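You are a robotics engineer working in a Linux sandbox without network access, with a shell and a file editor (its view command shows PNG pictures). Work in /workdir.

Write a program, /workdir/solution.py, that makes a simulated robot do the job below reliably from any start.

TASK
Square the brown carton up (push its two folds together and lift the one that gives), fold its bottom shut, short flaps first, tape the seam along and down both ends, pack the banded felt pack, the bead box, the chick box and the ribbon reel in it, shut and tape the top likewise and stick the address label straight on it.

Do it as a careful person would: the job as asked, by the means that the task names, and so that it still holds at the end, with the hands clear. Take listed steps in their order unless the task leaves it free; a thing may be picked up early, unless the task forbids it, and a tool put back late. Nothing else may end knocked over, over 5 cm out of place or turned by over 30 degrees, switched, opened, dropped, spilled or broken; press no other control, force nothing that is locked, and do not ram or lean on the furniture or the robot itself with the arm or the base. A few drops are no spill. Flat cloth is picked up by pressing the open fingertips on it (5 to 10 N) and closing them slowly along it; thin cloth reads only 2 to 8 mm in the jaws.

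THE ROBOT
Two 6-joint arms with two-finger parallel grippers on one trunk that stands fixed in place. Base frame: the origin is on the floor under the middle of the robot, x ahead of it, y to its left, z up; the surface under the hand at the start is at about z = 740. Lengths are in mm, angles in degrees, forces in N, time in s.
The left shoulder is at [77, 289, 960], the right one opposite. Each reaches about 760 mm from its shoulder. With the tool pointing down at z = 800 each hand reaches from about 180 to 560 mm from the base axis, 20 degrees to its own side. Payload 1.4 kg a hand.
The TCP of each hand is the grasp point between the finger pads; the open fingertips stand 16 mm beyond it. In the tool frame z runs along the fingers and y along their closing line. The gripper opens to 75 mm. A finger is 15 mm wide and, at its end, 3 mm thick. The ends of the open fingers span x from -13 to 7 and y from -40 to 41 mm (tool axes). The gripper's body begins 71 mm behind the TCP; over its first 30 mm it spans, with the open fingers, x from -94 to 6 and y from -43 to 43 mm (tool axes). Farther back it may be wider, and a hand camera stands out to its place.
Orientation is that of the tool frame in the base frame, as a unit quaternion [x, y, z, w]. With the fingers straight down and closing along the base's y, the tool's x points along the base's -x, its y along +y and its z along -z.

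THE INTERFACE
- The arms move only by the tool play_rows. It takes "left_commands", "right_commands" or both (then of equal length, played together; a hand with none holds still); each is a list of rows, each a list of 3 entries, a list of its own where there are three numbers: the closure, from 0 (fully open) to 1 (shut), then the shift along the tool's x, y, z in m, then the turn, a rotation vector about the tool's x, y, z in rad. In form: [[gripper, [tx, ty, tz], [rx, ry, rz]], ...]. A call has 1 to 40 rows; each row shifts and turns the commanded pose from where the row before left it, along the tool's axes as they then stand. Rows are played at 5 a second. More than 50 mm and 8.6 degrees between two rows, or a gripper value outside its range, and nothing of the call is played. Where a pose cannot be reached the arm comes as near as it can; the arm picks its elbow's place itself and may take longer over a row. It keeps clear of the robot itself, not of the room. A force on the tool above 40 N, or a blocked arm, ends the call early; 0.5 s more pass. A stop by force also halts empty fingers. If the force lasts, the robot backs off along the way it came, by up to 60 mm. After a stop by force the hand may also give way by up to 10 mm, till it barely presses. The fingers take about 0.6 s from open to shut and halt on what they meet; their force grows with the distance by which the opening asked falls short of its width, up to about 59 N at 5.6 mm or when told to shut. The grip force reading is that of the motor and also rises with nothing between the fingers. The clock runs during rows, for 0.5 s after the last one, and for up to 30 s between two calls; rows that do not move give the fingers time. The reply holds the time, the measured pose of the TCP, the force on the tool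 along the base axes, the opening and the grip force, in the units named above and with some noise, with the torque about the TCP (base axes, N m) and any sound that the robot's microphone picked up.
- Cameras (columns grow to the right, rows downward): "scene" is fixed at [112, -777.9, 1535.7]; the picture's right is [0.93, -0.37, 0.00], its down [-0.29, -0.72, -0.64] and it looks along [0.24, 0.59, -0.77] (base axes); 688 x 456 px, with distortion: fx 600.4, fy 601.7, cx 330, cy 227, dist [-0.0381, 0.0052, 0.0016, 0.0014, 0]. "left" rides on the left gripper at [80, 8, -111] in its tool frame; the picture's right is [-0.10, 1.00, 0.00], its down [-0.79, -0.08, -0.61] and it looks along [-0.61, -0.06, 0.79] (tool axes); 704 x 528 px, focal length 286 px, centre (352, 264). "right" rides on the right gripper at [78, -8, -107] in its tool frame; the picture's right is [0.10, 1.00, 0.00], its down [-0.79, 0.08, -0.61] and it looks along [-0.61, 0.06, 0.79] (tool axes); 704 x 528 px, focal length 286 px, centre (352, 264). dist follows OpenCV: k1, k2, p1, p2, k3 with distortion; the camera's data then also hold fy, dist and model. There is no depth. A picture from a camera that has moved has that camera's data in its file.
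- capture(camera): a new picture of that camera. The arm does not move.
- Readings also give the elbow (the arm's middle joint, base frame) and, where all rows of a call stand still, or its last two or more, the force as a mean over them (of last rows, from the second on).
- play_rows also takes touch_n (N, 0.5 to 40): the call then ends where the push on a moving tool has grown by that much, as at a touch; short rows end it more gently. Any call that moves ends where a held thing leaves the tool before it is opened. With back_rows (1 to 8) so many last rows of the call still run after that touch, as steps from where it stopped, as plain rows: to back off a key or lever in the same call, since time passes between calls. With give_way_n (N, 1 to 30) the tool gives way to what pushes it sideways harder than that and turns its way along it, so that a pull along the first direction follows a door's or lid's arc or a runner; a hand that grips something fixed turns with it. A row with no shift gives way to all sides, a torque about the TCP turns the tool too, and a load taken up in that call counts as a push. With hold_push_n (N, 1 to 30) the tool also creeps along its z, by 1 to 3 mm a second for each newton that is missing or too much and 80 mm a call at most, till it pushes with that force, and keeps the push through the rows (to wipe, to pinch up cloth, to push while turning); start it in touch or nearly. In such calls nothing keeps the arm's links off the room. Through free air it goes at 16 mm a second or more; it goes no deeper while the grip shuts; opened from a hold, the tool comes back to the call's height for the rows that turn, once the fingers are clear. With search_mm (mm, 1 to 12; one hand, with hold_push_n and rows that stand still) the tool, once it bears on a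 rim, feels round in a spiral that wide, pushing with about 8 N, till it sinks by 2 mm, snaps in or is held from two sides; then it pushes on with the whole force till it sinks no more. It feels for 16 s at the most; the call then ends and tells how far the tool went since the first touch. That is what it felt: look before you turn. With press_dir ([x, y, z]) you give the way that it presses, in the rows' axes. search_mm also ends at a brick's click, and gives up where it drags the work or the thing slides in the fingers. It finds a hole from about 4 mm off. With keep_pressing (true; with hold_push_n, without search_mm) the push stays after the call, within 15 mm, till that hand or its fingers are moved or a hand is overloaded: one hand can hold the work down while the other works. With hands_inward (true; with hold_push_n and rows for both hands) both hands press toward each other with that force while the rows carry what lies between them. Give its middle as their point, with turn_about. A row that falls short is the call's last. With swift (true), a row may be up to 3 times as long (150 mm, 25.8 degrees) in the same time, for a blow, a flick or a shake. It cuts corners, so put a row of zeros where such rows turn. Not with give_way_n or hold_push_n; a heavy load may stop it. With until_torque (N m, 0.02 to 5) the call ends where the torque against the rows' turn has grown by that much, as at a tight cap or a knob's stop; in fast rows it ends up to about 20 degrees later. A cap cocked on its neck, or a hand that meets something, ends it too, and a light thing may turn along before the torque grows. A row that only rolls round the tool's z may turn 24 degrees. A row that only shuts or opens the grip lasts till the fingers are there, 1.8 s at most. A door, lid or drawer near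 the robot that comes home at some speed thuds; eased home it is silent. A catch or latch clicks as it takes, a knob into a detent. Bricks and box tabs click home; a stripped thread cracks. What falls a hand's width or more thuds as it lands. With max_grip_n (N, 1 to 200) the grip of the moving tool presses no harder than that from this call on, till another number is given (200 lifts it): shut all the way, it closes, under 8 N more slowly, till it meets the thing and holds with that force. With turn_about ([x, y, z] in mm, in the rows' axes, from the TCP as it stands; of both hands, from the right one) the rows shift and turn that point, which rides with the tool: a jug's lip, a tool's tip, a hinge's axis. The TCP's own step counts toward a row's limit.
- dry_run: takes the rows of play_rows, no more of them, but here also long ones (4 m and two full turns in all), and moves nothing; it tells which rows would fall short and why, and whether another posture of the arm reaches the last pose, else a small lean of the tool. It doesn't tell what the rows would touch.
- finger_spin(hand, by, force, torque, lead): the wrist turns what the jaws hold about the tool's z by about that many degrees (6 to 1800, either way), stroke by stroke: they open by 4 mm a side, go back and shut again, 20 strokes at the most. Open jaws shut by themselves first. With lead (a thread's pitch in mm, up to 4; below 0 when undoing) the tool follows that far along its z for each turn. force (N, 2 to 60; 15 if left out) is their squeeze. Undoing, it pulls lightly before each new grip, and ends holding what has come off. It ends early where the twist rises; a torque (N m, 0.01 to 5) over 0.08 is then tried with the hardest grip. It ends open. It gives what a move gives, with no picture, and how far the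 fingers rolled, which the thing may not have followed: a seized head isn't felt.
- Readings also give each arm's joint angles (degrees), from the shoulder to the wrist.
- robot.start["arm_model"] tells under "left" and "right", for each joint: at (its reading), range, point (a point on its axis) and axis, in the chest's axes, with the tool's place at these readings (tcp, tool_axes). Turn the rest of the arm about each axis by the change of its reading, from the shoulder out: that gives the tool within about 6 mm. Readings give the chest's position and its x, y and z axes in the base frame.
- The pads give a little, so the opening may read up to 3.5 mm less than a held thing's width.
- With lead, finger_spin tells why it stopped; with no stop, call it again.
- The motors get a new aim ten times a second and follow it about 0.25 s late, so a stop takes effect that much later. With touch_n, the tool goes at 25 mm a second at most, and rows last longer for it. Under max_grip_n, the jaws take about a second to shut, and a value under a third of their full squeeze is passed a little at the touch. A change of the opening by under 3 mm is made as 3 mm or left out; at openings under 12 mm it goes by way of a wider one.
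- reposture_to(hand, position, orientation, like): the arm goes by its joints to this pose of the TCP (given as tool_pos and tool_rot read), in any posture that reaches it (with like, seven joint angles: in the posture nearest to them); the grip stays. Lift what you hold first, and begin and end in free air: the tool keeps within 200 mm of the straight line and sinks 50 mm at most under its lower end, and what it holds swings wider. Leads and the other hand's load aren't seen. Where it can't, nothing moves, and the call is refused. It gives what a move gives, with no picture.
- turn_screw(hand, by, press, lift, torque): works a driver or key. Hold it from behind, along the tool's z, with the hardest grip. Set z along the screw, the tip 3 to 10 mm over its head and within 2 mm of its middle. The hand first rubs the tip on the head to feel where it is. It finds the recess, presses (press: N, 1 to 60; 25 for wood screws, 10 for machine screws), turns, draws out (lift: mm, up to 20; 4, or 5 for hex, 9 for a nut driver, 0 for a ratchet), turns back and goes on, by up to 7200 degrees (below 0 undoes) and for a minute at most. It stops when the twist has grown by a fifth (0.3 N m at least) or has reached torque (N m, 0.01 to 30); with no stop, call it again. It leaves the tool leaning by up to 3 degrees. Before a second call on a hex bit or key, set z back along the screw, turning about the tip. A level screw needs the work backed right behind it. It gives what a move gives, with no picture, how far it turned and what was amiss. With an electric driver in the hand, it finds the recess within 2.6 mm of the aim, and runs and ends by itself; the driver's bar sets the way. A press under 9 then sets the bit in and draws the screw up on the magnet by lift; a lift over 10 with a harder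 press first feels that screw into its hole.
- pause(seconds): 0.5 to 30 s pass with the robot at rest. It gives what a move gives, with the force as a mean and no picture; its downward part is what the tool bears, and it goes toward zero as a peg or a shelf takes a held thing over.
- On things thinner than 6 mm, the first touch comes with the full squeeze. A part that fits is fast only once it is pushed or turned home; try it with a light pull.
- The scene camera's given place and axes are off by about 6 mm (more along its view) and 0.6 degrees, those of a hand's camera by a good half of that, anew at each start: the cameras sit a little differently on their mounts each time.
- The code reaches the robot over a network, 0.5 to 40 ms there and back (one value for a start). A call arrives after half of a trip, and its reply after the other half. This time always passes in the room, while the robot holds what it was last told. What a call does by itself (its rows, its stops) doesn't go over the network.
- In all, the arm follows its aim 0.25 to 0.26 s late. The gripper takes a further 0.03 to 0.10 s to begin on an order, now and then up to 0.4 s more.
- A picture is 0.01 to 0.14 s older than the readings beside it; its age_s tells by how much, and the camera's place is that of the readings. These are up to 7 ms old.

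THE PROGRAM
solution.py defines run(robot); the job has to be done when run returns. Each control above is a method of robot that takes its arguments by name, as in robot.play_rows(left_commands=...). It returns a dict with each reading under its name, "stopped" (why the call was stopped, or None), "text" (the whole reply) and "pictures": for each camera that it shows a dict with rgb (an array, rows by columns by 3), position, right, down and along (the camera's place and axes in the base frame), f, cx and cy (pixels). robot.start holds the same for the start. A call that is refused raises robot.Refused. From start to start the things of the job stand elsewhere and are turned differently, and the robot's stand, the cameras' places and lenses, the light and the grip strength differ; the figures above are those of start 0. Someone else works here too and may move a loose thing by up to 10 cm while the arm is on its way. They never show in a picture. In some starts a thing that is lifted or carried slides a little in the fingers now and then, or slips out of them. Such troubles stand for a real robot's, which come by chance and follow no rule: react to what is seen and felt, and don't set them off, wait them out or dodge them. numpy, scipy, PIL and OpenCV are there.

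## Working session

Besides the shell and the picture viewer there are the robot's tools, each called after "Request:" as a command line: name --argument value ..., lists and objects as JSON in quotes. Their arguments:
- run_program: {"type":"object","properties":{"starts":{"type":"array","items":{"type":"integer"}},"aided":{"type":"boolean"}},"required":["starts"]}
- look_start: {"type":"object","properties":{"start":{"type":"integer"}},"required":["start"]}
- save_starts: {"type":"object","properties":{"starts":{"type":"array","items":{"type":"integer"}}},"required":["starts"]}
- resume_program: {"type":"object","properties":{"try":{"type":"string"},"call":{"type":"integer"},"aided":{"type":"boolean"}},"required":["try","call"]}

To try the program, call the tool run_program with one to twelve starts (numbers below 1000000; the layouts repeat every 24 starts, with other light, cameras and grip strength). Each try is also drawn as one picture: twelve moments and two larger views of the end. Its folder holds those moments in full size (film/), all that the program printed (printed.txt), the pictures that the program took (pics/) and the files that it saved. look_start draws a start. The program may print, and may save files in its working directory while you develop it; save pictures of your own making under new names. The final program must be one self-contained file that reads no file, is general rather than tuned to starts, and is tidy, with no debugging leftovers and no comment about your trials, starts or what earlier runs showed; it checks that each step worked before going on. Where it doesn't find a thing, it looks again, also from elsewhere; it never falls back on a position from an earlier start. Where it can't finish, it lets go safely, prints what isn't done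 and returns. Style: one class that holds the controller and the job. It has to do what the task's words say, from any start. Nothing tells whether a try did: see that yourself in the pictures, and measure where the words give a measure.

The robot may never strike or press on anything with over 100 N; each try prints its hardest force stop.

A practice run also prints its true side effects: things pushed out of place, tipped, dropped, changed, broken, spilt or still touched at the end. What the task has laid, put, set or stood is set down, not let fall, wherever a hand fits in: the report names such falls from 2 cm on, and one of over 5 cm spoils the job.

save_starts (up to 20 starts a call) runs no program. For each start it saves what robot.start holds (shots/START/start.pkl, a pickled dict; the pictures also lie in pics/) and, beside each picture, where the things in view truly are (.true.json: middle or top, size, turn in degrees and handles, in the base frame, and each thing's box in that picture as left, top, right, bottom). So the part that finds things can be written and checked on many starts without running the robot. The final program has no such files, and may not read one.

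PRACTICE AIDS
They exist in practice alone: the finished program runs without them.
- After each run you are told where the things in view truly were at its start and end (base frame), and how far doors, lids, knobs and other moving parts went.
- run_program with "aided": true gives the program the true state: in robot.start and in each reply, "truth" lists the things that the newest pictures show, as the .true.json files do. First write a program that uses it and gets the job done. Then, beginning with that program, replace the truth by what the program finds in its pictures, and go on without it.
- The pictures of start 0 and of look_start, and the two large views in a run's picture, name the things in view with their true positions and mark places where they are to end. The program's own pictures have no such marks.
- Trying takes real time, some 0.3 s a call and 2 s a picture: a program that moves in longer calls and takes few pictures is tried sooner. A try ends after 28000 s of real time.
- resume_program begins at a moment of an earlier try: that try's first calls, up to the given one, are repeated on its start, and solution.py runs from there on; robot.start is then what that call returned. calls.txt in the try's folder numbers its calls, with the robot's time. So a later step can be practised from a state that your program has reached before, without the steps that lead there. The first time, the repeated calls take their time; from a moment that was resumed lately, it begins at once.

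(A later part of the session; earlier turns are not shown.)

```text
truly, parts that move: brown carton front bottom flap turns from 90 (shut) to 0 (open) degrees: 0 at the start, 0 to 90.3 on the way, 90.3 at the end; brown carton back bottom flap turns from 90 (shut) to 0 (open) degrees: 0 at the start, -18.7 to 90.3 on the way, 90.2 at the end; brown carton left bottom flap turns from 90 (shut) to 0 (open) degrees: 0 at the start, 0 to 145.3 on the way, 90 at the end; brown carton back wall turns from 90 (shut) to 0 (open) degrees: 178 at the start, 45 to 178 on the way, 90.6 at the end; brown carton left wall turns from 90 (shut) to 0 (open) degrees: 2 at the start, 2 to 135 on the way, 89.4 at the end; brown carton front top flap turns from 90 (shut) to 0 (open) degrees: 0 at the start, -0.5 to 2.4 on the way, 1.3 at the end; brown carton left top flap turns from 90 (shut) to 0 (open) degrees: 0 at the start, 0 to 0 on the way, -0 at the end; brown carton back top flap turns from 90 (shut) to 0 (open) degrees: 0 at the start, 0 to 6.5 on the way, 1.4 at the end

start 215: the program ran to its end; ended at 592 s after 315 calls; force stops 0; side effects: none; picture: runs/142_start215/film.png
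truly, at the start (base frame, mm): brown carton middle [554.0, -214.0, 742.0], turned -121.0 degrees; banded felt pack middle [398.0, 172.0, 753.0], turned -2.0 degrees; brown carton inside top [518.0, -193.0, 818.0], turned -121.0 degrees; bead box middle [387.0, -82.0, 754.0], turned -166.0 degrees; chick box middle [343.0, 15.0, 757.0], turned -161.0 degrees; ribbon reel middle [288.0, 165.0, 752.0], turned 129.0 degrees; address label middle [596.0, 69.0, 815.0], turned -65.0 degrees; brown carton back bottom flap middle [403.0, -298.0, 751.0], turned to 0.0 degrees (shut 90.0, open 0.0); brown carton right bottom flap middle [388.0, -331.0, 744.0], turned to -0.0 degrees (shut 90.0, open 0.0); brown carton front bottom flap middle [480.0, -170.0, 742.0], turned to 0.0 degrees (shut 90.0, open 0.0); brown carton left bottom flap middle [501.0, -142.0, 748.0], turned to 0.0 degrees (shut 90.0, open 0.0); brown carton back wall middle [477.0, -343.0, 751.0], turned to 178.0 degrees (shut 90.0, open 0.0); brown carton right wall middle [458.0, -373.0, 744.0], turned to 2.0 degrees (shut 90.0, open 0.0); brown carton left wall middle [572.0, -184.0, 748.0], turned to 2.0 degrees (shut 90.0, open 0.0); brown carton back top flap middle [551.0, -387.0, 751.0], turned to 0.0 degrees (shut 90.0, open 0.0); brown carton right top flap middle [529.0, -415.0, 744.0], turned to -0.0 degrees (shut 90.0, open 0.0)
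truly, at the end (base frame, mm): brown carton middle [368.0, -173.0, 864.0], turned -40.0 degrees; banded felt pack middle [398.0, 172.0, 753.0], turned -2.0 degrees; brown carton inside top [417.0, -114.0, 906.0], turned -40.0 degrees; bead box middle [312.0, 82.0, 754.0], turned -150.0 degrees; chick box middle [444.0, 81.0, 757.0], turned 180.0 degrees; ribbon reel middle [288.0, 165.0, 752.0], turned 129.0 degrees; address label middle [596.0, 69.0, 815.0], turned -65.0 degrees; red tape gun middle [574.0, -521.0, 769.0], turned 111.0 degrees; brown carton right wall middle [505.0, -189.0, 864.0], turned to 87.4 degrees (shut 90.0, open 0.0); brown carton right bottom flap middle [477.0, -163.0, 908.0], turned to 90.0 degrees (shut 90.0, open 0.0); leaflet middle [819.0, -286.0, 873.0], turned -94.0 degrees; brown carton front top flap middle [368.0, -172.0, 778.0], turned to 0.7 degrees (shut 90.0, open 0.0); envelope box middle [818.0, -690.0, 775.0], turned -94.0 degrees; brown carton front bottom flap middle [392.0, -144.0, 912.0], turned to 90.3 degrees (shut 90.0, open 0.0); brown carton back bottom flap middle [447.0, -89.0, 912.0], turned to 90.3 degrees (shut 90.0, open 0.0); brown carton back wall middle [472.0, -60.0, 864.0], turned to 92.6 degrees (shut 90.0, open 0.0)
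truly, parts that move: brown carton back bottom flap turns from 90 (shut) to 0 (open) degrees: 0 at the start, -19.1 to 90.3 on the way, 90.3 at the end; brown carton right bottom flap turns from 90 (shut) to 0 (open) degrees: -0 at the start, -0 to 144.7 on the way, 90 at the end; brown carton front bottom flap turns from 90 (shut) to 0 (open) degrees: 0 at the start, -1.3 to 90.4 on the way, 90.3 at the end; brown carton left bottom flap turns from 90 (shut) to 0 (open) degrees: 0 at the start, 0 to 149.6 on the way, 90.5 at the end; brown carton back wall turns from 90 (shut) to 0 (open) degrees: 178 at the start, 45 to 178 on the way, 92.6 at the end; brown carton right wall turns from 90 (shut) to 0 (open) degrees: 2 at the start, 2 to 135 on the way, 87.4 at the end; brown carton left wall turns from 90 (shut) to 0 (open) degrees: 2 at the start, 2 to 135 on the way, 87.4 at the end; brown carton back top flap turns from 90 (shut) to 0 (open) degrees: 0 at the start, 0 to 1.7 on the way, 0.9 at the end

start 226: the program ran to its end; ended at 562 s after 301 calls; force stops 0; side effects: none; picture: runs/142_start226/film.png
truly, at the start (base frame, mm): banded felt pack middle [258.0, 103.0, 753.0], turned -178.0 degrees; brown carton inside top [333.0, -271.0, 818.0], turned -98.0 degrees; bead box middle [517.0, -132.0, 754.0], turned 26.0 degrees; chick box middle [393.0, -88.0, 757.0], turned -112.0 degrees; ribbon reel middle [366.0, 30.0, 752.0], turned -42.0 degrees; address label middle [488.0, 5.0, 815.0], turned -90.0 degrees; brown carton left bottom flap middle [297.0, -231.0, 748.0], turned to 0.0 degrees (shut 90.0, open 0.0); brown carton front bottom flap middle [289.0, -265.0, 742.0], turned to 0.0 degrees (shut 90.0, open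 0.0); brown carton left wall middle [379.0, -242.0, 748.0], turned to 2.0 degrees (shut 90.0, open 0.0); brown carton back bottom flap middle [269.0, -414.0, 751.0], turned to 0.0 degrees (shut 90.0, open 0.0); brown carton left top flap middle [461.0, -253.0, 748.0], turned to 0.0 degrees (shut 90.0, open 0.0); brown carton back wall middle [354.0, -425.0, 751.0], turned to 178.0 degrees (shut 90.0, open 0.0); brown carton front top flap middle [460.0, -288.0, 742.0], turned to 0.0 degrees (shut 90.0, open 0.0); brown carton right bottom flap middle [268.0, -449.0, 744.0], turned to -0.0 degrees (shut 90.0, open 0.0); brown carton right wall middle [350.0, -460.0, 744.0], turned to 2.0 degrees (shut 90.0, open 0.0); brown carton back top flap middle [440.0, -437.0, 751.0], turned to 0.0 degrees (shut 90.0, open 0.0)
truly, at the end (base frame, mm): brown carton middle [378.0, -234.0, 864.0], turned -34.0 degrees; banded felt pack middle [258.0, 103.0, 753.0], turned -178.0 degrees; brown carton inside top [421.0, -170.0, 906.0], turned -34.0 degrees; bead box middle [390.0, 137.0, 754.0], turned 89.0 degrees; chick box middle [488.0, 165.0, 757.0], turned -90.0 degrees; ribbon reel middle [265.0, -17.0, 752.0], turned -121.0 degrees; address label middle [488.0, 5.0, 815.0], turned -90.0 degrees; brown carton back bottom flap middle [443.0, -139.0, 912.0], turned to 90.3 degrees (shut 90.0, open 0.0); brown carton left bottom flap middle [360.0, -129.0, 908.0], turned to 90.1 degrees (shut 90.0, open 0.0); brown carton front bottom flap middle [400.0, -202.0, 912.0], turned to 90.3 degrees (shut 90.0, open 0.0); brown carton back wall middle [465.0, -107.0, 864.0], turned to 90.3 degrees (shut 90.0, open 0.0); brown carton right bottom flap middle [483.0, -211.0, 908.0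], turned to 90.8 degrees (shut 90.0, open 0.0); brown carton left wall middle [329.0, -108.0, 864.0], turned to 89.7 degrees (shut 90.0, open 0.0); brown carton right wall middle [514.0, -233.0, 864.0], turned to 89.7 degrees (shut 90.0, open 0.0); brown carton back top flap middle [464.0, -108.0, 778.0], turned to 1.8 degrees (shut 90.0, open 0.0); brown carton left top flap middle [329.0, -108.0, 782.0], turned to -0.0 degrees (shut 90.0, open 0.0)
truly, parts that move: brown carton left bottom flap turns from 90 (shut) to 0 (open) degrees: 0 at the start, 0 to 145.5 on the way, 90.1 at the end; brown carton front bottom flap turns from 90 (shut) to 0 (open) degrees: 0 at the start, 0 to 90.4 on the way, 90.3 at the end; brown carton left wall turns from 90 (shut) to 0 (open) degrees: 2 at the start, 2 to 135 on the way, 89.7 at the end; brown carton back bottom flap turns from 90 (shut) to 0 (open) degrees: 0 at the start, -18.3 to 90.4 on the way, 90.3 at the end; brown carton left top flap turns from 90 (shut) to 0 (open) degrees: 0 at the start, 0 to 0 on the way, -0 at the end; brown carton back wall turns from 90 (shut) to 0 (open) degrees: 178 at the start, 45 to 178 on the way, 90.3 at the end; brown carton front top flap turns from 90 (shut) to 0 (open) degrees: 0 at the start, 0 to 1.5 on the way, 0.9 at the end; brown carton right bottom flap turns from 90 (shut) to 0 (open) degrees: -0 at the start, -0 to 149.7 on the way, 90.8 at the end

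start 228: the program ran to its end; ended at 562 s after 286 calls; force stops 0; side effects: none; picture: runs/142_start228/film.png
truly, at the start (base frame, mm): brown carton middle [434.0, -232.0, 742.0], turned -99.0 degrees; banded felt pack middle [359.0, 135.0, 753.0], turned -78.0 degrees; brown carton inside top [393.0, -225.0, 818.0], turned -99.0 degrees; bead box middle [245.0, -118.0, 754.0], turned 112.0 degrees; chick box middle [207.0, 32.0, 757.0], turned 64.0 degrees; ribbon reel middle [374.0, -50.0, 752.0], turned 134.0 degrees; address label middle [467.0, 25.0, 815.0], turned -89.0 degrees; brown carton back bottom flap middle [325.0, -366.0, 751.0], turned to 0.0 degrees (shut 90.0, open 0.0); brown carton front bottom flap middle [349.0, -218.0, 742.0], turned to 0.0 degrees (shut 90.0, open 0.0); brown carton left bottom flap middle [358.0, -184.0, 748.0], turned to 0.0 degrees (shut 90.0, open 0.0); brown carton right bottom flap middle [323.0, -401.0, 744.0], turned to -0.0 degrees (shut 90.0, open 0.0); brown carton back wall middle [410.0, -380.0, 751.0], turned to 178.0 degrees (shut 90.0, open 0.0); brown carton left wall middle [440.0, -197.0, 748.0], turned to 2.0 degrees (shut 90.0, open 0.0); brown carton right wall middle [405.0, -414.0, 744.0], turned to 2.0 degrees (shut 90.0, open 0.0); label feeder middle [493.0, 25.0, 777.0], turned -89.0 degrees; brown carton back top flap middle [495.0, -393.0, 751.0], turned to 0.0 degrees (shut 90.0, open 0.0)
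truly, at the end (base frame, mm): brown carton middle [332.0, -226.0, 864.0], turned -38.0 degrees; banded felt pack middle [359.0, 135.0, 753.0], turned -78.0 degrees; brown carton inside top [379.0, -165.0, 906.0], turned -38.0 degrees; bead box middle [237.0, 173.0, 754.0], turned 90.0 degrees; chick box middle [207.0, 32.0, 757.0], turned 64.0 degrees; ribbon reel middle [475.0, 166.0, 752.0], turned 14.0 degrees; address label middle [467.0, 25.0, 815.0], turned -89.0 degrees; brown carton back bottom flap middle [403.0, -134.0, 912.0], turned to 90.3 degrees (shut 90.0, open 0.0); brown carton left bottom flap middle [321.0, -120.0, 908.0], turned to 90.1 degrees (shut 90.0, open 0.0); brown carton front bottom flap middle [355.0, -195.0, 912.0], turned to 90.3 degrees (shut 90.0, open 0.0); brown carton right bottom flap middle [437.0, -210.0, 908.0], turned to 91.1 degrees (shut 90.0, open 0.0); brown carton back wall middle [426.0, -104.0, 864.0], turned to 90.1 degrees (shut 90.0, open 0.0); brown carton left wall middle [291.0, -96.0, 864.0], turned to 89.9 degrees (shut 90.0, open 0.0); brown carton right wall middle [467.0, -233.0, 864.0], turned to 89.9 degrees (shut 90.0, open 0.0); brown carton back top flap middle [425.0, -105.0, 778.0], turned to 1.6 degrees (shut 90.0, open 0.0); brown carton left top flap middle [291.0, -96.0, 782.0], turned to 0.0 degrees (shut 90.0, open 0.0)
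truly, parts that move: brown carton back bottom flap turns from 90 (shut) to 0 (open) degrees: 0 at the start, -17.6 to 90.3 on the way, 90.3 at the end; brown carton front bottom flap turns from 90 (shut) to 0 (open) degrees: 0 at the start, -2.5 to 90.4 on the way, 90.3 at the end; brown carton left bottom flap turns from 90 (shut) to 0 (open) degrees: 0 at the start, 0 to 148.8 on the way, 90.1 at the end; brown carton right bottom flap turns from 90 (shut) to 0 (open) degrees: -0 at the start, -0 to 150.2 on the way, 91.1 at the end; brown carton back wall turns from 90 (shut) to 0 (open) degrees: 178 at the start, 45 to 178 on the way, 90.1 at the end; brown carton left wall turns from 90 (shut) to 0 (open) degrees: 2 at the start, 2 to 135 on the way, 89.9 at the end; brown carton right wall turns from 90 (shut) to 0 (open) degrees: 2 at the start, 2 to 135 on the way, 89.9 at the end; brown carton back top flap turns from 90 (shut) to 0 (open) degrees: 0 at the start, 0 to 2.4 on the way, 1.6 at the end

start 234: the program ran to its end; ended at 436 s after 224 calls; force stops 0; side effects: none; picture: runs/142_start234/film.png
truly, at the start (base frame, mm): brown carton middle [377.0, -207.0, 742.0], turned -84.0 degrees; banded felt pack middle [361.0, 54.0, 753.0], turned -86.0 degrees; brown carton inside top [335.0, -211.0, 818.0], turned -84.0 degrees; bead box middle [220.0, 243.0, 754.0], turned 93.0 degrees; chick box middle [263.0, 48.0, 757.0], turned 44.0 degrees; ribbon reel middle [311.0, 202.0, 752.0], turned 116.0 degrees; address label middle [516.0, 98.0, 815.0], turned -104.0 degrees; brown carton left wall middle [373.0, -172.0, 748.0], turned to 2.0 degrees (shut 90.0, open 0.0); brown carton left bottom flap middle [291.0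, -180.0, 748.0], turned to 0.0 degrees (shut 90.0, open 0.0); brown carton front bottom flap middle [291.0, -216.0, 742.0], turned to 0.0 degrees (shut 90.0, open 0.0); brown carton left top flap middle [455.0, -164.0, 748.0], turned to 0.0 degrees (shut 90.0, open 0.0); brown carton front top flap middle [462.0, -199.0, 742.0], turned to 0.0 degrees (shut 90.0, open 0.0); brown carton back wall middle [391.0, -356.0, 751.0], turned to 178.0 degrees (shut 90.0, open 0.0); brown carton back bottom flap middle [305.0, -365.0, 751.0], turned to 0.0 degrees (shut 90.0, open 0.0); label feeder middle [541.0, 91.0, 777.0], turned -104.0 degrees; brown carton back top flap middle [477.0, -348.0, 751.0], turned to 0.0 degrees (shut 90.0, open 0.0)
truly, at the end (base frame, mm): brown carton middle [364.0, -165.0, 864.0], turned -39.0 degrees; banded felt pack middle [459.0, 247.0, 753.0], turned 0.0 degrees; brown carton inside top [412.0, -106.0, 906.0], turned -39.0 degrees; bead box middle [220.0, 243.0, 754.0], turned 93.0 degrees; chick box middle [263.0, 48.0, 757.0], turned 44.0 degrees; ribbon reel middle [311.0, 202.0, 752.0], turned 116.0 degrees; address label middle [516.0, 98.0, 815.0], turned -104.0 degrees; brown carton back bottom flap middle [435.0, -74.0, 912.0], turned to 90.3 degrees (shut 90.0, open 0.0); brown carton left bottom flap middle [355.0, -58.0, 908.0], turned to 90.0 degrees (shut 90.0, open 0.0); brown carton front bottom flap middle [388.0, -136.0, 912.0], turned to 90.3 degrees (shut 90.0, open 0.0); brown carton right bottom flap middle [468.0, -152.0, 908.0], turned to 90.0 degrees (shut 90.0, open 0.0); brown carton back wall middle [459.0, -44.0, 864.0], turned to 89.1 degrees (shut 90.0, open 0.0); brown carton left wall middle [325.0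, -34.0, 864.0], turned to 90.9 degrees (shut 90.0, open 0.0); brown carton right wall middle [498.0, -175.0, 864.0], turned to 90.9 degrees (shut 90.0, open 0.0); brown carton back top flap middle [458.0, -45.0, 778.0], turned to 1.3 degrees (shut 90.0, open 0.0); brown carton left top flap middle [325.0, -34.0, 782.0], turned to -0.0 degrees (shut 90.0, open 0.0)
truly, parts that move: brown carton left wall turns from 90 (shut) to 0 (open) degrees: 2 at the start, 2 to 135 on the way, 90.9 at the end; brown carton left bottom flap turns from 90 (shut) to 0 (open) degrees: 0 at the start, 0 to 148 on the way, 90 at the end; brown carton front bottom flap turns from 90 (shut) to 0 (open) degrees: 0 at the start, 0 to 90.3 on the way, 90.3 at the end; brown carton left top flap turns from 90 (shut) to 0 (open) degrees: 0 at the start, 0 to 0 on the way, -0 at the end; brown carton front top flap turns from 90 (shut) to 0 (open) degrees: 0 at the start, 0 to 2.5 on the way, 1 at the end; brown carton back wall turns from 90 (shut) to 0 (open) degrees: 178 at the start, 45 to 178 on the way, 89.1 at the end; brown carton back bottom flap turns from 90 (shut) to 0 (open) degrees: 0 at the start, -19.3 to 90.3 on the way, 90.3 at the end; brown carton back top flap turns from 90 (shut) to 0 (open) degrees: 0 at the start, -1 to 1.3 on the way, 1.3 at the end
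```

```bash
cd /workdir; ./rs.sh 142 8; cat runs/141_start206/pics/076_left.json; echo; sed -n 1,140p src/28_sight.py | grep -n "class View" -A45
```

```text
--- start206:  50  89.0 == step 1 turn the tape gun to the hand 
 38  57.5 survey flat 0.96; gun 0.97; felt 0.98; bead 0.66; chick 0.85; ribbon 0.96; feeder 0.79;
move the felt pack out of the way: the fingers missed the felt pack.
move the felt pack out of the way: the hands find no way to the felt pack.
FAIL RuntimeError('time') [('achieve', 2403), ('square', 1528), ('overbend', 1522), ('follow', 80), ('follow', 1033), ('play', 73), ('play', 881), ('call', 8)]
--- start208: 187 380.7 == step 6 fold the bottom's long flaps c
 38  57.2 survey flat 0.96; gun 0.96; felt 0.96; bead 0.91; chick 0.76; ribbon 0.94; feeder 0.81;
tape the bottom: the tape gun ran off the seam.
FAIL RuntimeError('time') [('achieve', 2403), ('seal', 2087), ('tape', 2073), ('tape_along', 2019), ('roll', 115), ('roll', 1930), ('play', 73), ('play', 881), ('call', 8)]
--- start210: 187 316.6 == step 6 fold the bottom's long flaps c
 38  57.8 survey flat 0.98; gun 0.97; felt 0.99; bead 0.83; chick 0.95; ribbon 0.89; feeder 0.84;
FAIL RuntimeError('time') [('achieve', 2403), ('seal', 2087), ('tape', 2069), ('hold_flaps', 1961), ('track', 1044), ('follow', 15), ('snap', 84), ('call', 8)]
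--- start212: 258 495.9 == step 7 tape the bottom cpu 4
 38  56.5 survey flat 0.97; gun 0.98; felt 0.99; bead 0.82; chick 0.81; ribbon 0.90; feeder 0.83;
--- start213: 245 468.9 == step 7 tape the bottom cpu 4
 38  57.8 survey flat 0.99; gun 0.99; felt 0.99; bead 0.81; chick 0.89; ribbon 0.94; feeder 0.85;
--- start214: 275 529.8 == step 7 tape the bottom cpu 6
 38  57.3 survey flat 0.95; gun 0.99; felt 0.98; bead 0.93; chick 0.87; ribbon 0.97; feeder 0.89;
--- start215: 227 423.2 == step 6 fold the bottom's long flaps c
 38  58.0 survey flat 0.97; gun 0.97; felt 0.96; bead 0.85; chick 0.82; ribbon 0.93; feeder 0.91;
      2 fold the bottom's long flaps: the carton isn't where it was.
  !! 291 stopped in row 33 (right hand): the held thing left the tool
tape the bottom: the gun has slipped out of the fingers.
FAIL RuntimeError('time') [('achieve', 2403), ('seal', 2086), ('achieve', 2403), ('take_gun', 1883), ('achieve', 2403), ('ready_gun', 1880), ('slide_gun', 1844), ('draw_clear', 2168), ('foll
--- start226: 301 562.1 == step 7 tape the bottom cpu 4
 38  56.1 survey flat 0.98; gun 0.91; felt 0.97; bead 0.56; chick 0.86; ribbon 0.95; feeder 0.73;
--- start228: 286 561.5 == step 7 tape the bottom cpu 3
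 38  57.8 survey flat 0.99; gun 0.98; felt 0.99; bead 0.90; chick 0.96; ribbon 0.97; feeder 0.78;
square the carton up: the carton stays flat.
--- start234: 224 436.0 == step 7 tape the bottom cpu 4
 38  58.0 survey flat 0.98; gun 0.97; felt 0.99; bead 0.94; chick 0.96; ribbon 0.89; feeder 0.85;
{"position": [530.7, -14.7, 888.8], "right": [-0.9993, 0.0317, -0.0178], "down": [0.0175, 0.847, 0.5312], "along": [0.032, 0.5305, -0.847], "f": 286.0, "cx": 352.0, "cy": 264.0, "age_s": 0.042}
```

```bash
cd /workdir; sed -n 14,175p src/28_sight.py; sed -n '/step 1 /,$p' runs/142_start206/log.txt | head -40 | cut -c1-150
```

```text
SHIFTS = [70 * heading(deg) for deg in range(0, 360, 60)] + [25 * Z, -25 * Z]
GATES = (24, 16, 10, 6, 4, 2.5, 1.5, 1.5)
CAMERA, SIGHT = vec(80, 0, -111), unit(vec(-0.3, 0, 1))
MAP_STEP = 4.0
MAP = np.stack(np.meshgrid(np.arange(60, 760, MAP_STEP), np.arange(-740, 460, MAP_STEP), TABLE, indexing="ij"), -1)[:, :, 0]

# How far the errors of an arm (joints, base, camera's place, camera's turn) may lie from none, and from the calibrated ones.
UNKNOWN = vec(0.6, 0.6, 0.7, 3, 2, 2.5, 12, 4, 5, 4, 3, 5, 0.3, 0.3, 0.3)
SLACK = np.repeat([0.3, 2, 0.01, 0.01], [6, 3, 3, 3])

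# Joint angles from which the hands look over the table, and which together show the errors of the joints.
SURVEY = {"left": ((22, 0, 108, 78, 87, 22), (1, 25, 78, 76, 78, 1), (14, 35, 72, 52, 90, 14), (29, 15, 125, 11, 40, 106),
                   (37, 49, 42, 75, 38, -12), (64, 52, 45, 68, 112, -41), (52, 32, 96, 6, 107, -71),
                   (22, 12, 121, 30, 37, -97), (58, -20, 156, -11, 102, -46)),
          "right": ((0, -4, 112, 79, 90, 0), (-32, 37, 64, 78, 82, -33), (-31, 19, 101, 67, 43, -85),
                    (7, -29, 165, -7, 106, -88), (66, 26, 109, 77, 138, -83), (31, 34, 64, 78, 83, 31),
                    (64, -5, 123, 42, 126, 89), (-22, 34, 97, 63, 44, 80), (-17, -76, 139, 64, 86, -39))}


def placed(blocks, centre, axes):
    return [(centre + axes @ middle, axes @ own, half) for middle, own, half in blocks]


def disc(centre, radius, half_height):
    return [(centre, turn(Z, deg), vec(1.017 * radius * cos(15), 1.017 * radius * sin(15), half_height)) for deg in range(0, 180, 30)]


def panels(skew, upper, lower):
    """Blocks for the walls and flaps of a carton, about its middle; the flaps' angles come in the order of FLAPS."""
    across, blocks = heading(90 - skew), []
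    for (axis, sign), up, down in zip(FLAPS.values(), upper, lower):
        out = sign * (np.cross(across, Z), Y)[axis]
        middle = sign * (HALF_LENGTH * X, HALF_WIDTH * across)[axis] + out * CARD / 2
        half, height = ((HALF_WIDTH, SHORT_CREASE), (HALF_LENGTH, HALF_HEIGHT))[axis]
        blocks.append((middle, frame(Z, out), vec(CARD / 2, half, height)))
        for end, deg in ((1, up), (-1, down)):
            way = end * cos(deg) * Z - sin(deg) * out
            blocks.append((middle + end * height * Z + way * FLAP / 2, frame(way, cos(deg) * out + end * sin(deg) * Z),
                           vec(CARD / 2, half - 3.3, FLAP / 2)))
    return blocks


def looks(name):
    """Blocks for the coloured parts of a thing that keeps its shape, about the point on the table that tells its place."""
    if name == "gun":
        return disc(ROLL + (GUN_HEIGHT + 23.5) * Z, 36.8, 3) + [(vec(-227.3, 31, GUN_HEIGHT), np.eye(3), vec(65.3, 10, 15.6))]
    if name == "flat carton":
        return [(vec(*middle), turn(Y, -slope), vec(half_length, half_width, 1.9)) for *middle, slope, half_length, half_width in FLAT]
    if name == "felt pack":
        return [(vec(37.5 * side, 0, 24.2), np.eye(3), vec(17.5, 26.1, 2)) for side in (1, -1)]
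    half = GOODS.get(name, FEEDER)
    return disc(half[2] * Z, half[0] - 2, half[2] + 0.6) if half[0] == half[1] else [(half[2] * Z, np.eye(3), half)]


def on_table(place):
    """The pose that belongs to x, y and a turn."""
    return vec(*place[:2], TABLE), turn(Z, place[2])


def table_corner(top):
    """The table's near left corner in a map of its top; walls look like it, so its edges are taken where the floor shows."""
    near = 100 - int(np.median(np.cumprod(top[100::-1, 110:200], 0).sum(0))) + 1
    left = 160 + int(np.median(np.cumprod(top[near + 8:near + 35, 160:], 1).sum(1))) - 1
    return MAP[near, left, :2]


def rigid_model(name, place, spread=(30, 30, 20)):
    """What fit needs to know of a thing that keeps its shape."""
    blocks = looks(name)
    return dict(colour=name.replace("flat ", ""), shape=lambda p: placed(blocks, *on_table(p)), guess=vec(*place), spread=vec(*spread))


def footprint(block):
    """A level block drawn out up and down without end."""
    centre, axes, half = block
    return centre, axes, np.where(np.abs(axes[2]) > 0.9, 2000, half)


def spots(block):
    """Points spread over a level block."""
    centre, axes, half = block
    x, y = combinations(np.linspace(-1, 1, 7), np.linspace(-1, 1, 5))
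    return centre + times(x * half[0], axes[:, 0]) + times(y * half[1], axes[:, 1])


def patch(place, first, last, half_width):
    """A piece of the table and all above it, from first to last along the heading of a place."""
    origin, axes = on_table(place)
    return origin + axes[:, 0] * (first + last) / 2, axes, vec((last - first) / 2, half_width, 2000)


def between(start, goal, share, pivot=HALF_WIDTH * X):
    """The place of a thing on its way to another, as it turns about a point of its own: the flat carton's middle."""
    first, last = (place[:2] + (turn(Z, place[2]) @ pivot)[:2] for place in (start, goal))
    azimuth = start[2] + share * (goal[2] - start[2])
    return vec(*first + share * (last - first) - (turn(Z, azimuth) @ pivot)[:2], azimuth)


def bulk(name, place):
    """The blocks that the arms have to keep clear of, for a thing at a place."""
    origin, axes = on_table(place)
    if name == "gun":
        return gun_blocks(lying_gun(place))
    if name == "feeder":
        return {name: (origin + FEEDER[2] * Z, axes, FEEDER), "feeder label": (origin + axes @ LABEL_PLACE, axes, LABEL)}
    if name == "flat carton":
        return {"carton": (origin + axes @ vec(HALF_WIDTH, 0, 6), axes, vec(186, 124, 6))}
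    return {name: (origin + GOODS[name][2] * Z, axes, GOODS[name])}


def carton_model(box, angles):
    """What fit needs to know of the opened carton; its angles are its skew and those of its upper and lower flaps."""
    centre, axes = box
    loose = np.r_[1 if min(angles[1:5]) > 85 or min(angles[5:]) > 85 else 10, np.where(angles[1:] > 85, 0.01, 5 + angles[1:] / 4)]
    return dict(colour="carton", guess=np.r_[centre[:2], 0, angles], spread=np.r_[25, 25, 12, loose],
                shape=lambda p: placed(panels(p[3], p[4:8], p[8:]), vec(*p[:2], centre[2]), turn(Z, p[2]) @ axes))


def ray_gaps(origins, directions, blocks):
    """The angle (rad) by which each ray misses the blocks; it is negative for a ray that hits."""
    middle, axes, half = (np.array(part) for part in zip(*blocks))
    start = origins @ axes - middle[:, None] @ axes
    way, half = directions @ axes, half[:, None]
    one, two = [1, 2, 0], [2, 0, 1]
    beyond = np.abs(np.cross(start, way)) - half[..., one] * np.abs(way[..., two]) - half[..., two] * np.abs(way[..., one])
    return ((beyond / np.sqrt(1.0001 - way ** 2)).max(-1) / np.maximum(-(start * way).sum(-1), 80)).min(0)


class View:
    """A picture of a hand's camera, with the joint readings at which it was taken."""

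    def __init__(self, hand, q, picture, white, own=False):
        self.hand, self.q, self.own = hand, q, own
        self.focal, self.middle = picture["f"], vec(picture["cx"], picture["cy"]) - 0.5
        position, tool = forward(hand, q)[:2]
        self.mount = tool.T @ (picture["position"] - position), tool.T @ frame(picture["along"], picture["right"])
        self.edges = {}
        self.rgb = np.float32(picture["rgb"] / white)
        self.hue, self.saturation, self.value = cv2.split(cv2.cvtColor(cv2.GaussianBlur(self.rgb, (0, 0), 1.1), cv2.COLOR_RGB2HSV))

    def camera(self, error):
        """The camera's true place and axes, given the errors of the joints, of the arm's base and of the mount."""
        position, tool = forward(self.hand, self.q + offsets(self.q, error))[:2]
        twist = Rotation.from_rotvec(error[12:], degrees=True).as_matrix()
        return position + error[6:9] + tool @ (self.mount[0] + error[9:12]), tool @ twist @ self.mount[1]

    def pixels(self, points, error):
        origin, axes = self.camera(error)
        local = (points - origin) @ axes
        return self.middle + self.focal * local[..., :2] / np.maximum(local[..., 2:], 1)

    def mask(self, colour):
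        """Where a colour shows; the feeder is what is dark beside its surroundings and isn't the camera's own hand."""
        if colour == "feeder":
            brightest = cv2.blur(cv2.dilate(self.value, np.ones((61, 61))), (21, 21))
            mask = (self.value < np.maximum(0.46 * brightest, 0.4)) & (self.saturation < 0.34) & np.logical_not(self.own)
        else:
            first, last, pale, strong = COLOURS[colour]
            mask = ((self.hue - first) % 360 < last - first) & (pale < self.saturation) & (self.saturation < strong) & (self.value > 0.07)
        return cv2.morphologyEx(np.uint8(mask), cv2.MORPH_OPEN, np.ones((3, 3)))

    def patches(self, colour):
 50  89.0 == step 1 turn the tape gun to the hand cpu 1
 53  95.4    fit felt pack 1 x1 0.89 [539 19 94] d [-0 -1 -1]
 53  95.4    fit bead box 1 x1 0.83 [576 133 19] d [-0 -1 -0]
 53  95.4    fit chick box 1 x1 0.74 [460 117 9] d [0 -1 -0]
 53  95.4    fit chick box 1 x4 0.74 [460 117 9] d [12 -7 -6]
 53  95.4    fit ribbon reel 1 x1 0.96 [361 104 -11] d [-0 -1 -2]
 55  99.0    fit felt pack 1 x1 0.97 [539 20 94] d [0 -0 -0]
 61 103.8    fit felt pack 1 x1 0.93 [541 19 95] d [1 -0 0]
 61 103.8 stays felt pack True [0.5 -0.4 -0.0]
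Trouble while trying to move the felt pack out of the way: the fingers missed the felt pack.
 72 120.8    fit carton 2 x1 0.99 [447 -241 -95] d [1 2 -0]
 75 126.9    fit felt pack 1 x1 0.24 [544 20 93] d [5 0 -1]
 75 126.9    fit felt pack 1 x1 0.97 [580 23 91] d [41 4 -3]
Trouble while trying to move the felt pack out of the way: the hands find no way to the felt pack.
 83 134.0    fit carton 2 x1 0.99 [446 -242 -95] d [-1 -1 0]
 86 138.0    fit felt pack 1 x1 0.77 [576 26 91] d [-4 2 -0]
 86 138.0    fit felt pack 1 x1 0.77 [576 26 91] d [-4 2 1]
 86 138.0    fit bead box 1 x1 0.75 [575 135 19] d [-1 2 -0]
 86 138.0    fit bead box 1 x4 0.75 [575 135 199] d [19 -9 154]
 86 138.0    fit chick box 1 x1 0.75 [460 119 9] d [0 1 0]
 86 138.0    fit chick box 1 x4 0.75 [460 119 9] d [12 -5 -6]
 86 138.0    fit ribbon reel 1 x1 0.96 [361 106 -9] d [-1 0 -0]
 89 143.2    fit carton 2 x1 0.98 [447 -243 -95] d [1 -0 -0]
 94 156.4    fit carton 2 x1 0.99 [415 -175 -90] d [5 -10 0]
 97 161.0    fit felt pack 1 x1 0.81 [580 25 92] d [0 2 1]
 97 161.0    fit bead box 1 x1 0.83 [577 135 19] d [1 2 0]
 97 161.0    fit chick box 1 x1 0.69 [461 118 9] d [1 1 0]
 97 161.0    fit chick box 1 x4 0.69 [461 118 189] d [13 -10 159]
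 97 161.0    fit ribbon reel 1 x1 0.96 [362 106 -9] d [0 0 -0]
100 163.3    fit carton 2 x1 0.99 [416 -176 -90] d [1 -1 0]
FAIL RuntimeError('time') [('achieve', 2403), ('square', 1528), ('overbend', 1522), ('follow', 80), ('follow', 1033), ('play', 73), ('play', 881), ('c
```

```bash
cd /workdir; export OMP_NUM_THREADS=1; python3 - <<'E'
import sys; sys.path.insert(0,'/workdir')
from x3 import *
I=[]
for c in (55,61,75):
    v=pickle.load(open('runs/142_start206/v%03d.pkl'%c,'rb')); I.append(v['pic']['rgb'][...,::-1]); print(c,[ (t['centre'],t['yaw']) for t in v['truth'] if 'felt' in t['name']])
for c in range(55,70):
    try: s=load_state(142,c,206)
    except Exception: continue
    r=s['reading']; R=Rotation.from_quat(r['left_tool_rot']).as_matrix(); print(c,r['t'],f0(r['left_tool_pos']),'x',f2(R[:,0]),'y',f2(R[:,1]),'z',f2(R[:,2]),r['left_grip_width'],r['left_grip_force'],r['left_force'],r.get('stopped'))
J=[cv2.imread('runs/141_start206/pics/%03d_left.png'%c) for c in (69,76,93)]
cv2.imwrite('v/o.png',cv2.resize(np.vstack([np.hstack(I),np.hstack(J)]),None,fx=.62,fy=.62,interpolation=cv2.INTER_AREA))
E
sed -n 50,72p runs/141_start206/calls.txt | tr '\n' ';'
```

```text
55 [([545.0, 8.0, 753.0], -87.0)]
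61 [([545.0, 8.0, 753.0], -87.0)]
75 [([587.0, 12.0, 753.0], -90.0)]
55 99.0 [523 0 853] x [-0.06 0.99 -0.11] y [0.93 0.10 0.35] z [0.36 -0.08 -0.93] 75.0 0.1 [0.4, -0.9, 0.3] None
56 99.8 [523 -3 854] x [-0.06 0.99 -0.10] y [0.93 0.09 0.35] z [0.36 -0.08 -0.93] 75.0 0.0 [-1.7, 1.8, 0.1] None
57 101.0 [529 -4 818] x [-0.05 0.99 -0.10] y [0.93 0.08 0.35] z [0.36 -0.07 -0.93] 75.0 0.1 [-0.8, -0.3, 0.6] None
58 101.7 [530 -2 814] x [-0.05 0.99 -0.10] y [0.93 0.08 0.35] z [0.36 -0.07 -0.93] 75.0 0.0 [2.8, -3.2, -0.5] None
59 103.0 [536 -2 776] x [-0.06 0.99 -0.10] y [0.93 0.09 0.35] z [0.36 -0.07 -0.93] 75.0 0.1 [-2.2, 3.4, 0.7] None
60 103.8 [537 -1 775] x [-0.06 0.99 -0.10] y [0.93 0.09 0.35] z [0.36 -0.07 -0.93] 75.0 0.1 [0.4, 0.6, 0.8] None
61 103.8 [537 -1 775] x [-0.06 0.99 -0.10] y [0.93 0.09 0.35] z [0.36 -0.07 -0.93] 75.0 0.1 [0.4, 0.6, 0.8] None
62 109.6 [539 -3 779] x [-0.05 0.99 -0.10] y [0.93 0.09 0.37] z [0.37 -0.07 -0.93] 0.0 34.7 [2.8, -2.4, 0.5] None
63 111.1 [522 0 769] x [-0.05 1.00 -0.08] y [0.95 0.07 0.30] z [0.30 -0.06 -0.95] 75.0 0.0 [-1.4, -0.7, 2.5] None
64 112.8 [523 3 844] x [-0.06 0.99 -0.09] y [0.94 0.09 0.33] z [0.34 -0.07 -0.94] 75.0 0.1 [-3.8, 2.8, -0.3] None
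65 114.0 [523 2 842] x [-0.06 0.99 -0.09] y [0.94 0.09 0.34] z [0.34 -0.07 -0.94] 75.0 0.0 [-1.2, -0.4, -0.8] None
66 115.3 [517 6 881] x [-0.06 0.99 -0.09] y [0.94 0.09 0.33] z [0.33 -0.06 -0.94] 75.0 0.1 [0.4, 0.4, -1.5] None
67 116.0 [516 6 881] x [-0.06 0.99 -0.08] y [0.94 0.09 0.33] z [0.33 -0.06 -0.94] 75.0 0.0 [0.1, 0.2, -0.3] None
68 116.8 [517 6 880] x [-0.06 0.99 -0.08] y [0.94 0.09 0.33] z [0.33 -0.06 -0.94] 75.0 0.1 [0.4, -0.8, 0.9] None
69 117.5 [518 6 880] x [-0.06 0.99 -0.08] y [0.94 0.09 0.33] z [0.33 -0.06 -0.94] 75.0 0.0 [-2.0, 1.5, 0.3] None
50 87.6 s capture;51 91.9 s play_rows;52 94.3 s play_rows;53 94.4 s capture;54 98.3 s play_rows;55 98.4 s capture;56 105.3 s play_rows;57 106.4 s play_rows;58 107.2 s play_rows;59 108.5 s play_rows;60 109.2 s play_rows;61 109.2 s capture;62 114.7 s play_rows;63 116.0 s play_rows;64 117.5 s play_rows;65 118.3 s play_rows;66 119.0 s play_rows;67 119.7 s play_rows;68 120.5 s reposture_to;69 121.2 s reposture_to;70 124.8 s play_rows;71 124.8 s capture;72 124.8 s capture;
```

View /workdir/v/o.png

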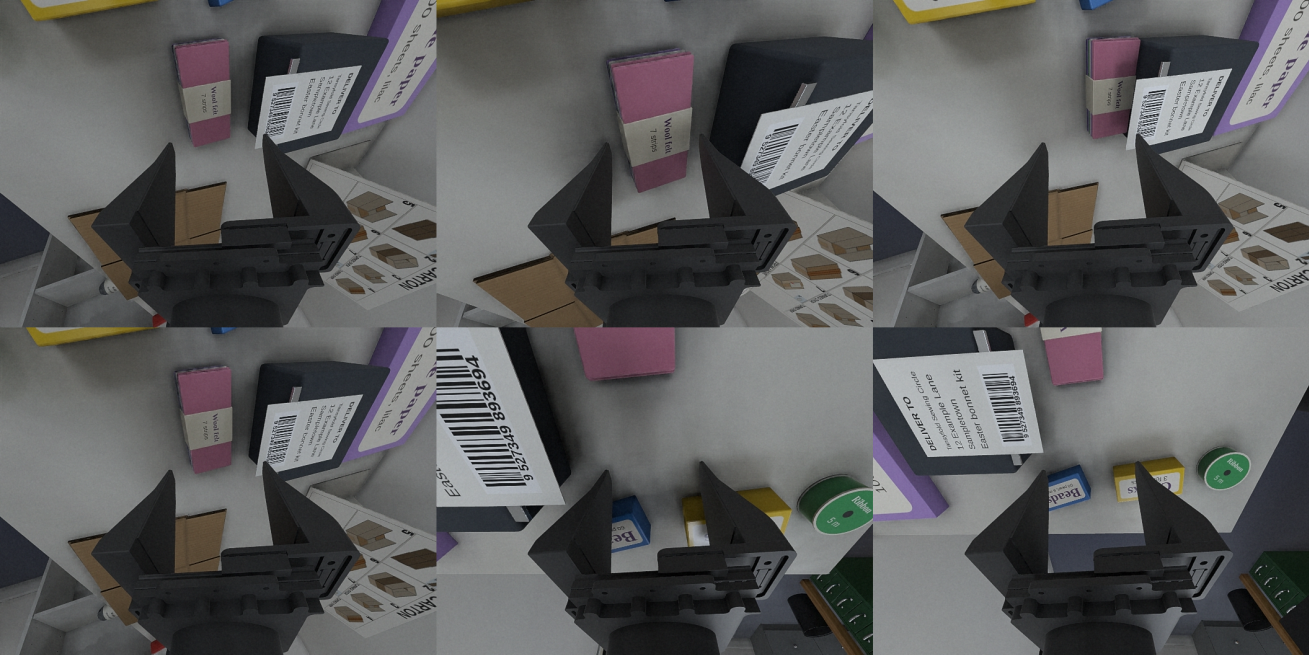

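```bash
cd /workdir; export OMP_NUM_THREADS=1; cat > off.py <<'E'
"offline views of a run without logs"
import sys,json; sys.path.insert(0,'/workdir')
from x3 import *
def offline(run,start):
    "Packer with the survey of that run's own pictures; returns it and a loader"
    import pickle as pk
    r=pk.load(open('/workdir/shots/1/start.pkl','rb')); g=Packer(Mock(r)); mount={}
    for f in glob.glob('/workdir/runs/142_start210/v0[0-4]*.pkl'):
        v=pk.load(open(f,'rb')); w=View(v['hand'],v['q'],v['pic'],1); mount[v['hand']]=w.mount
    D='/workdir/runs/%03d_start%d/pics/'%(run,start)
    def pic(name):
        p={k:(np.array(x) if isinstance(x,list) else x) for k,x in json.load(open(D+name+'.json')).items()}; p['rgb']=cv2.imread(D+name+'.png')[...,::-1]; return p
    def load(name):
        hand=name.split('_')[1]; p=pic(name); tool=frame(p['along'],p['right'])@mount[hand][1].T; pos=p['position']-tool@mount[hand][0]
        g.reading={**g.reading,hand+'_tool_pos':pos,hand+'_tool_rot':Rotation.from_matrix(tool).as_quat(),hand+'_joint angles':list(np.insert(inverse(hand,pos,tool),2,0))}
        g.call=lambda n,camera:{'pictures':{camera:p}}
        return g.view(hand)
    names=sorted((os.path.basename(f)[:-4] for f in glob.glob(D+'*.png') if '000_' not in f),key=lambda n:int(n.split('_')[0]))
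    return g,load,names
E
python3 - <<'E'
from off import *
g,load,names=offline(141,210); print(names[:20])
sc=g.survey([load(n) for n in names[:18]]); print({k:round(float(v),2) for k,v in sc.items()},{n:f0(p) for n,p in g.places.items()})
s=load_state(142,38,210); print({h:f1(g.calibration[h]) for h in SIDE}); 
g.forget('things'); g.choose_work(WORK); print('work',g.work)
box=standing(g.work,141,HALF_HEIGHT+FLAP+3); g.expect(upright(*box),OPEN,OPEN)
for a,b in ((126,127),(144,145),(156,157),(169,170),(187,188),(200,201),(217,218)):
    V=[load('%03d_left'%a),load('%03d_right'%b)]; sc,arg=g.spot(V,'carton'); g.adopt('carton',arg); c,B=g.box
    print(a,'%.2f'%sc,f0(c),'az %.0f'%arctan(B[1,0],B[0,0]),f0(g.bends))
    for n in names:
        k=int(n[:3])
        if b<k<=b+4:
            v=load(n); p,R=g.pose(v.hand,v.q,TIP); print('    ',n,'tip',f0(B.T@(p-c)),'z',f2(B.T@R[:,2]),'y',f2(B.T@R[:,1]),'q',f0(v.q))
E
sed -n '/step 3 /,/step 4 /p' runs/142_start210/log.txt | cut -c1-190; sed -n '108,135p' runs/141_start210/calls.txt | tr '\n' ';'
```

```text
['003_right', '006_right', '008_right', '011_right', '013_right', '016_right', '018_right', '021_right', '024_right', '027_left', '030_left', '032_left', '034_left', '037_left', '039_left', '041_left', '044_left', '046_left', '049_left', '051_left']
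{'flat carton': 0.98, 'gun': 0.98, 'felt pack': 0.98, 'bead box': 0.82, 'chick box': 0.94, 'ribbon reel': 0.89, 'feeder': 0.85} {'flat carton': '[376 -204 -84]', 'gun': '[531 -570 24]', 'felt pack': '[361 57 94]', 'bead box': '[220 246 92]', 'chick box': '[262 50 44]', 'ribbon reel': '[311 204 -9]', 'feeder': '[545 94 -104]'}
{'left': '[-0.4 -0.1 0.4 -0.6 -1.2 1.3 3.5 3.5 4.1 -3.2 3.1 2.6 0.2 -0.2 0.4]', 'right': '[-0.5 0.4 0.2 2.2 -1.7 1.7 18.1 -1.2 2.6 5.6 0.9 -5.1 0.2 -0.4 -0.5]'}
work [ 425. -100.]
126 0.93 [420 -94 867] az -39 [6 0 0 -4 5 -0 0 -0 0]
     130_left tip [-121 1 147] z [0.38 -0.34 -0.86] y [0.92 0.03 0.39] q [50 7 89 55 76 -80]
     131_right tip [100 -2 145] z [-0.01 0.35 -0.94] y [-1.00 -0.01 0.00] q [18 33 50 77 80 -34]
144 0.94 [441 -128 867] az -43 [2 2 5 -21 5 -0 -2 1 -0]
     148_left tip [-121 7 151] z [0.38 -0.34 -0.86] y [0.91 0.01 0.40] q [48 16 78 59 73 -86]
     149_right tip [100 -6 148] z [-0.12 0.50 -0.86] y [-0.99 0.00 0.14] q [7 29 57 70 67 -36]
156 0.82 [430 -135 867] az -44 [2 3 9 -21 14 1 0 -8 -0]
     161_right tip [-96 -8 154] z [-0.10 0.33 -0.94] y [-0.98 0.11 0.14] q [35 12 78 69 83 -4]
169 0.81 [418 -117 867] az -40 [-0 5 5 -21 19 1 -3 -11 -0]
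     173_left tip [-111 9 147] z [0.39 -0.32 -0.86] y [0.92 0.06 0.39] q [51 13 83 56 77 -78]
     174_right tip [111 24 147] z [-0.13 0.49 -0.86] y [-0.99 -0.04 0.13] q [10 34 49 74 67 -37]
187 0.90 [471 -128 867] az -34 [4 1 3 -21 7 1 -5 -11 0]
     191_right tip [-107 -18 154] z [-0.05 0.32 -0.95] y [-1.00 0.03 0.06] q [35 15 74 72 82 -20]
200 0.91 [429 -98 867] az -37 [2 0 5 -21 5 -0 -3 -11 0]
     203_left tip [-110 0 146] z [0.38 -0.34 -0.86] y [0.92 0.00 0.40] q [50 12 85 56 77 -79]
     204_right tip [110 -2 147] z [-0.10 0.50 -0.86] y [-0.99 0.02 0.13] q [11 34 49 74 67 -37]
217 0.89 [469 -126 867] az -35 [4 0 3 -21 6 0 -4 -11 0]
     222_right tip [-104 -16 156] z [-0.05 0.32 -0.95] y [-1.00 0.04 0.07] q [35 16 72 72 82 -18]
104 207.1 == step 3 stand it bottom up cpu 2
   left cost 3.9 margin 13 z [0.51 -0.20 -0.84] [0.51 0.02 -0.86] x [-0.55 -0.82 -0.15] [-0.49 -0.81 -0.31] steps [8 0 0 0 0 10 0 0 0 0 0]
   right cost 6.2 margin 18 z [0.22 0.46 -0.86] [0.13 0.54 -0.83] x [-0.60 -0.63 -0.50] [-0.66 -0.58 -0.48] steps [8 0 0 0 0 0 0 0 0 0 0]
107 211.9    fit carton 2 x1 0.94 [425 -93 -0 4 0 1 -4 1 0 -0 -0 2] d [2 -1 -0]
109 214.1 [1] left[-110 4 110][-110 6 107][0 -0 -1] right[110 20 109][113 17 105][-0 0 -1] [415 -100 864] bbf:-3 rw:85
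111 215.3 [2] left[-97 4 111][-98 6 109][1 0 -1] right[100 17 103][102 18 107][-0 0 1] [414 -100 864] bbf:-3 lbf:3 rbf:2 rw:86
113 216.3 [3] left[-89 4 110][-87 6 108][3 0 -2] right[94 17 102][91 17 107][-2 -0 1] [415 -100 864] bbf:-3 lbf:10 rbf:7 rw:86
115 217.7 [4] left[-74 3 105][-72 6 104][5 0 -4] right[84 17 101][78 17 103][-4 -0 -1] [414 -99 864] bbf:-3 lbf:24 rbf:16 rw:87
117 218.9 [5] left[-58 2 94][-58 6 95][4 1 -4] right[70 18 95][65 16 94][-4 -0 -2] [414 -99 864] bbf:-3 ftf:1 lbf:44 rbf:32 rw:87
119 220.2 [6] left[-48 2 81][-49 6 84][2 2 -4] right[57 18 83][54 16 83][-3 -1 -3] [414 -99 864] bbf:-3 fbf:-1 ftf:1 lbf:61 rbf:52 rw:87
121 221.4 [7] left[-43 2 69][-42 6 68][2 2 -6] right[48 18 69][47 16 67][-2 -0 -4] [414 -99 864] bbf:-3 fbf:-2 lbf:75 rbf:70 rw:87
123 222.6 [8] left[-42 3 52][-40 6 54][0 2 -5] right[45 17 56][44 16 53][-1 0 -5] [414 -99 864] bbf:-3 fbf:-2 lbf:93 rbf:84 rw:88
126 227.2 [9, 10, 11] left[-64 6 125][-64 5 130][-1 -0 1] right[67 19 129][70 16 128][0 -0 0] [414 -98 864] bbf:-3 fbf:-2 lbf:51 rbf:46 rw:87
   left cost 3.8 margin 29 z [0.11 -0.62 -0.78] [0.11 -0.62 -0.78] x [-0.93 0.22 -0.31] [-0.93 0.22 -0.31] steps []
   right cost 1.6 margin 19 z [0.25 0.36 -0.90] [0.25 0.36 -0.90] x [-0.86 -0.34 -0.38] [-0.86 -0.34 -0.38] steps []
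129 232.1    fit carton 2 x1 0.96 [422 -93 -1 3 50 50 2 -0 0 -0 2 2] d [-1 -1 -1]
129 232.1 BOX [414 -98 864] az139  bbf:-3 btf:1 fbf:-2 lbf:51 rbf:46 rw:87
129 232.1 == step 4 fold the bottom's short flaps cpu 4
108 224.7 s play_rows;109 225.9 s play_rows;110 227.0 s play_rows;111 228.3 s play_rows;112 229.5 s play_rows;113 230.5 s play_rows;114 231.6 s play_rows;115 232.6 s play_rows;116 235.1 s pause;117 237.2 s play_rows;118 243.7 s play_rows;119 243.7 s capture;120 243.8 s capture;121 253.0 s play_rows;122 253.1 s capture;123 253.1 s capture;124 254.3 s play_rows;125 255.1 s play_rows;126 255.8 s play_rows;127 256.5 s reposture_to;128 257.2 s reposture_to;129 263.8 s play_rows;130 263.9 s capture;131 263.9 s capture;132 269.2 s play_rows;133 270.8 s play_rows;134 270.8 s capture;135 272.8 s play_rows;
```

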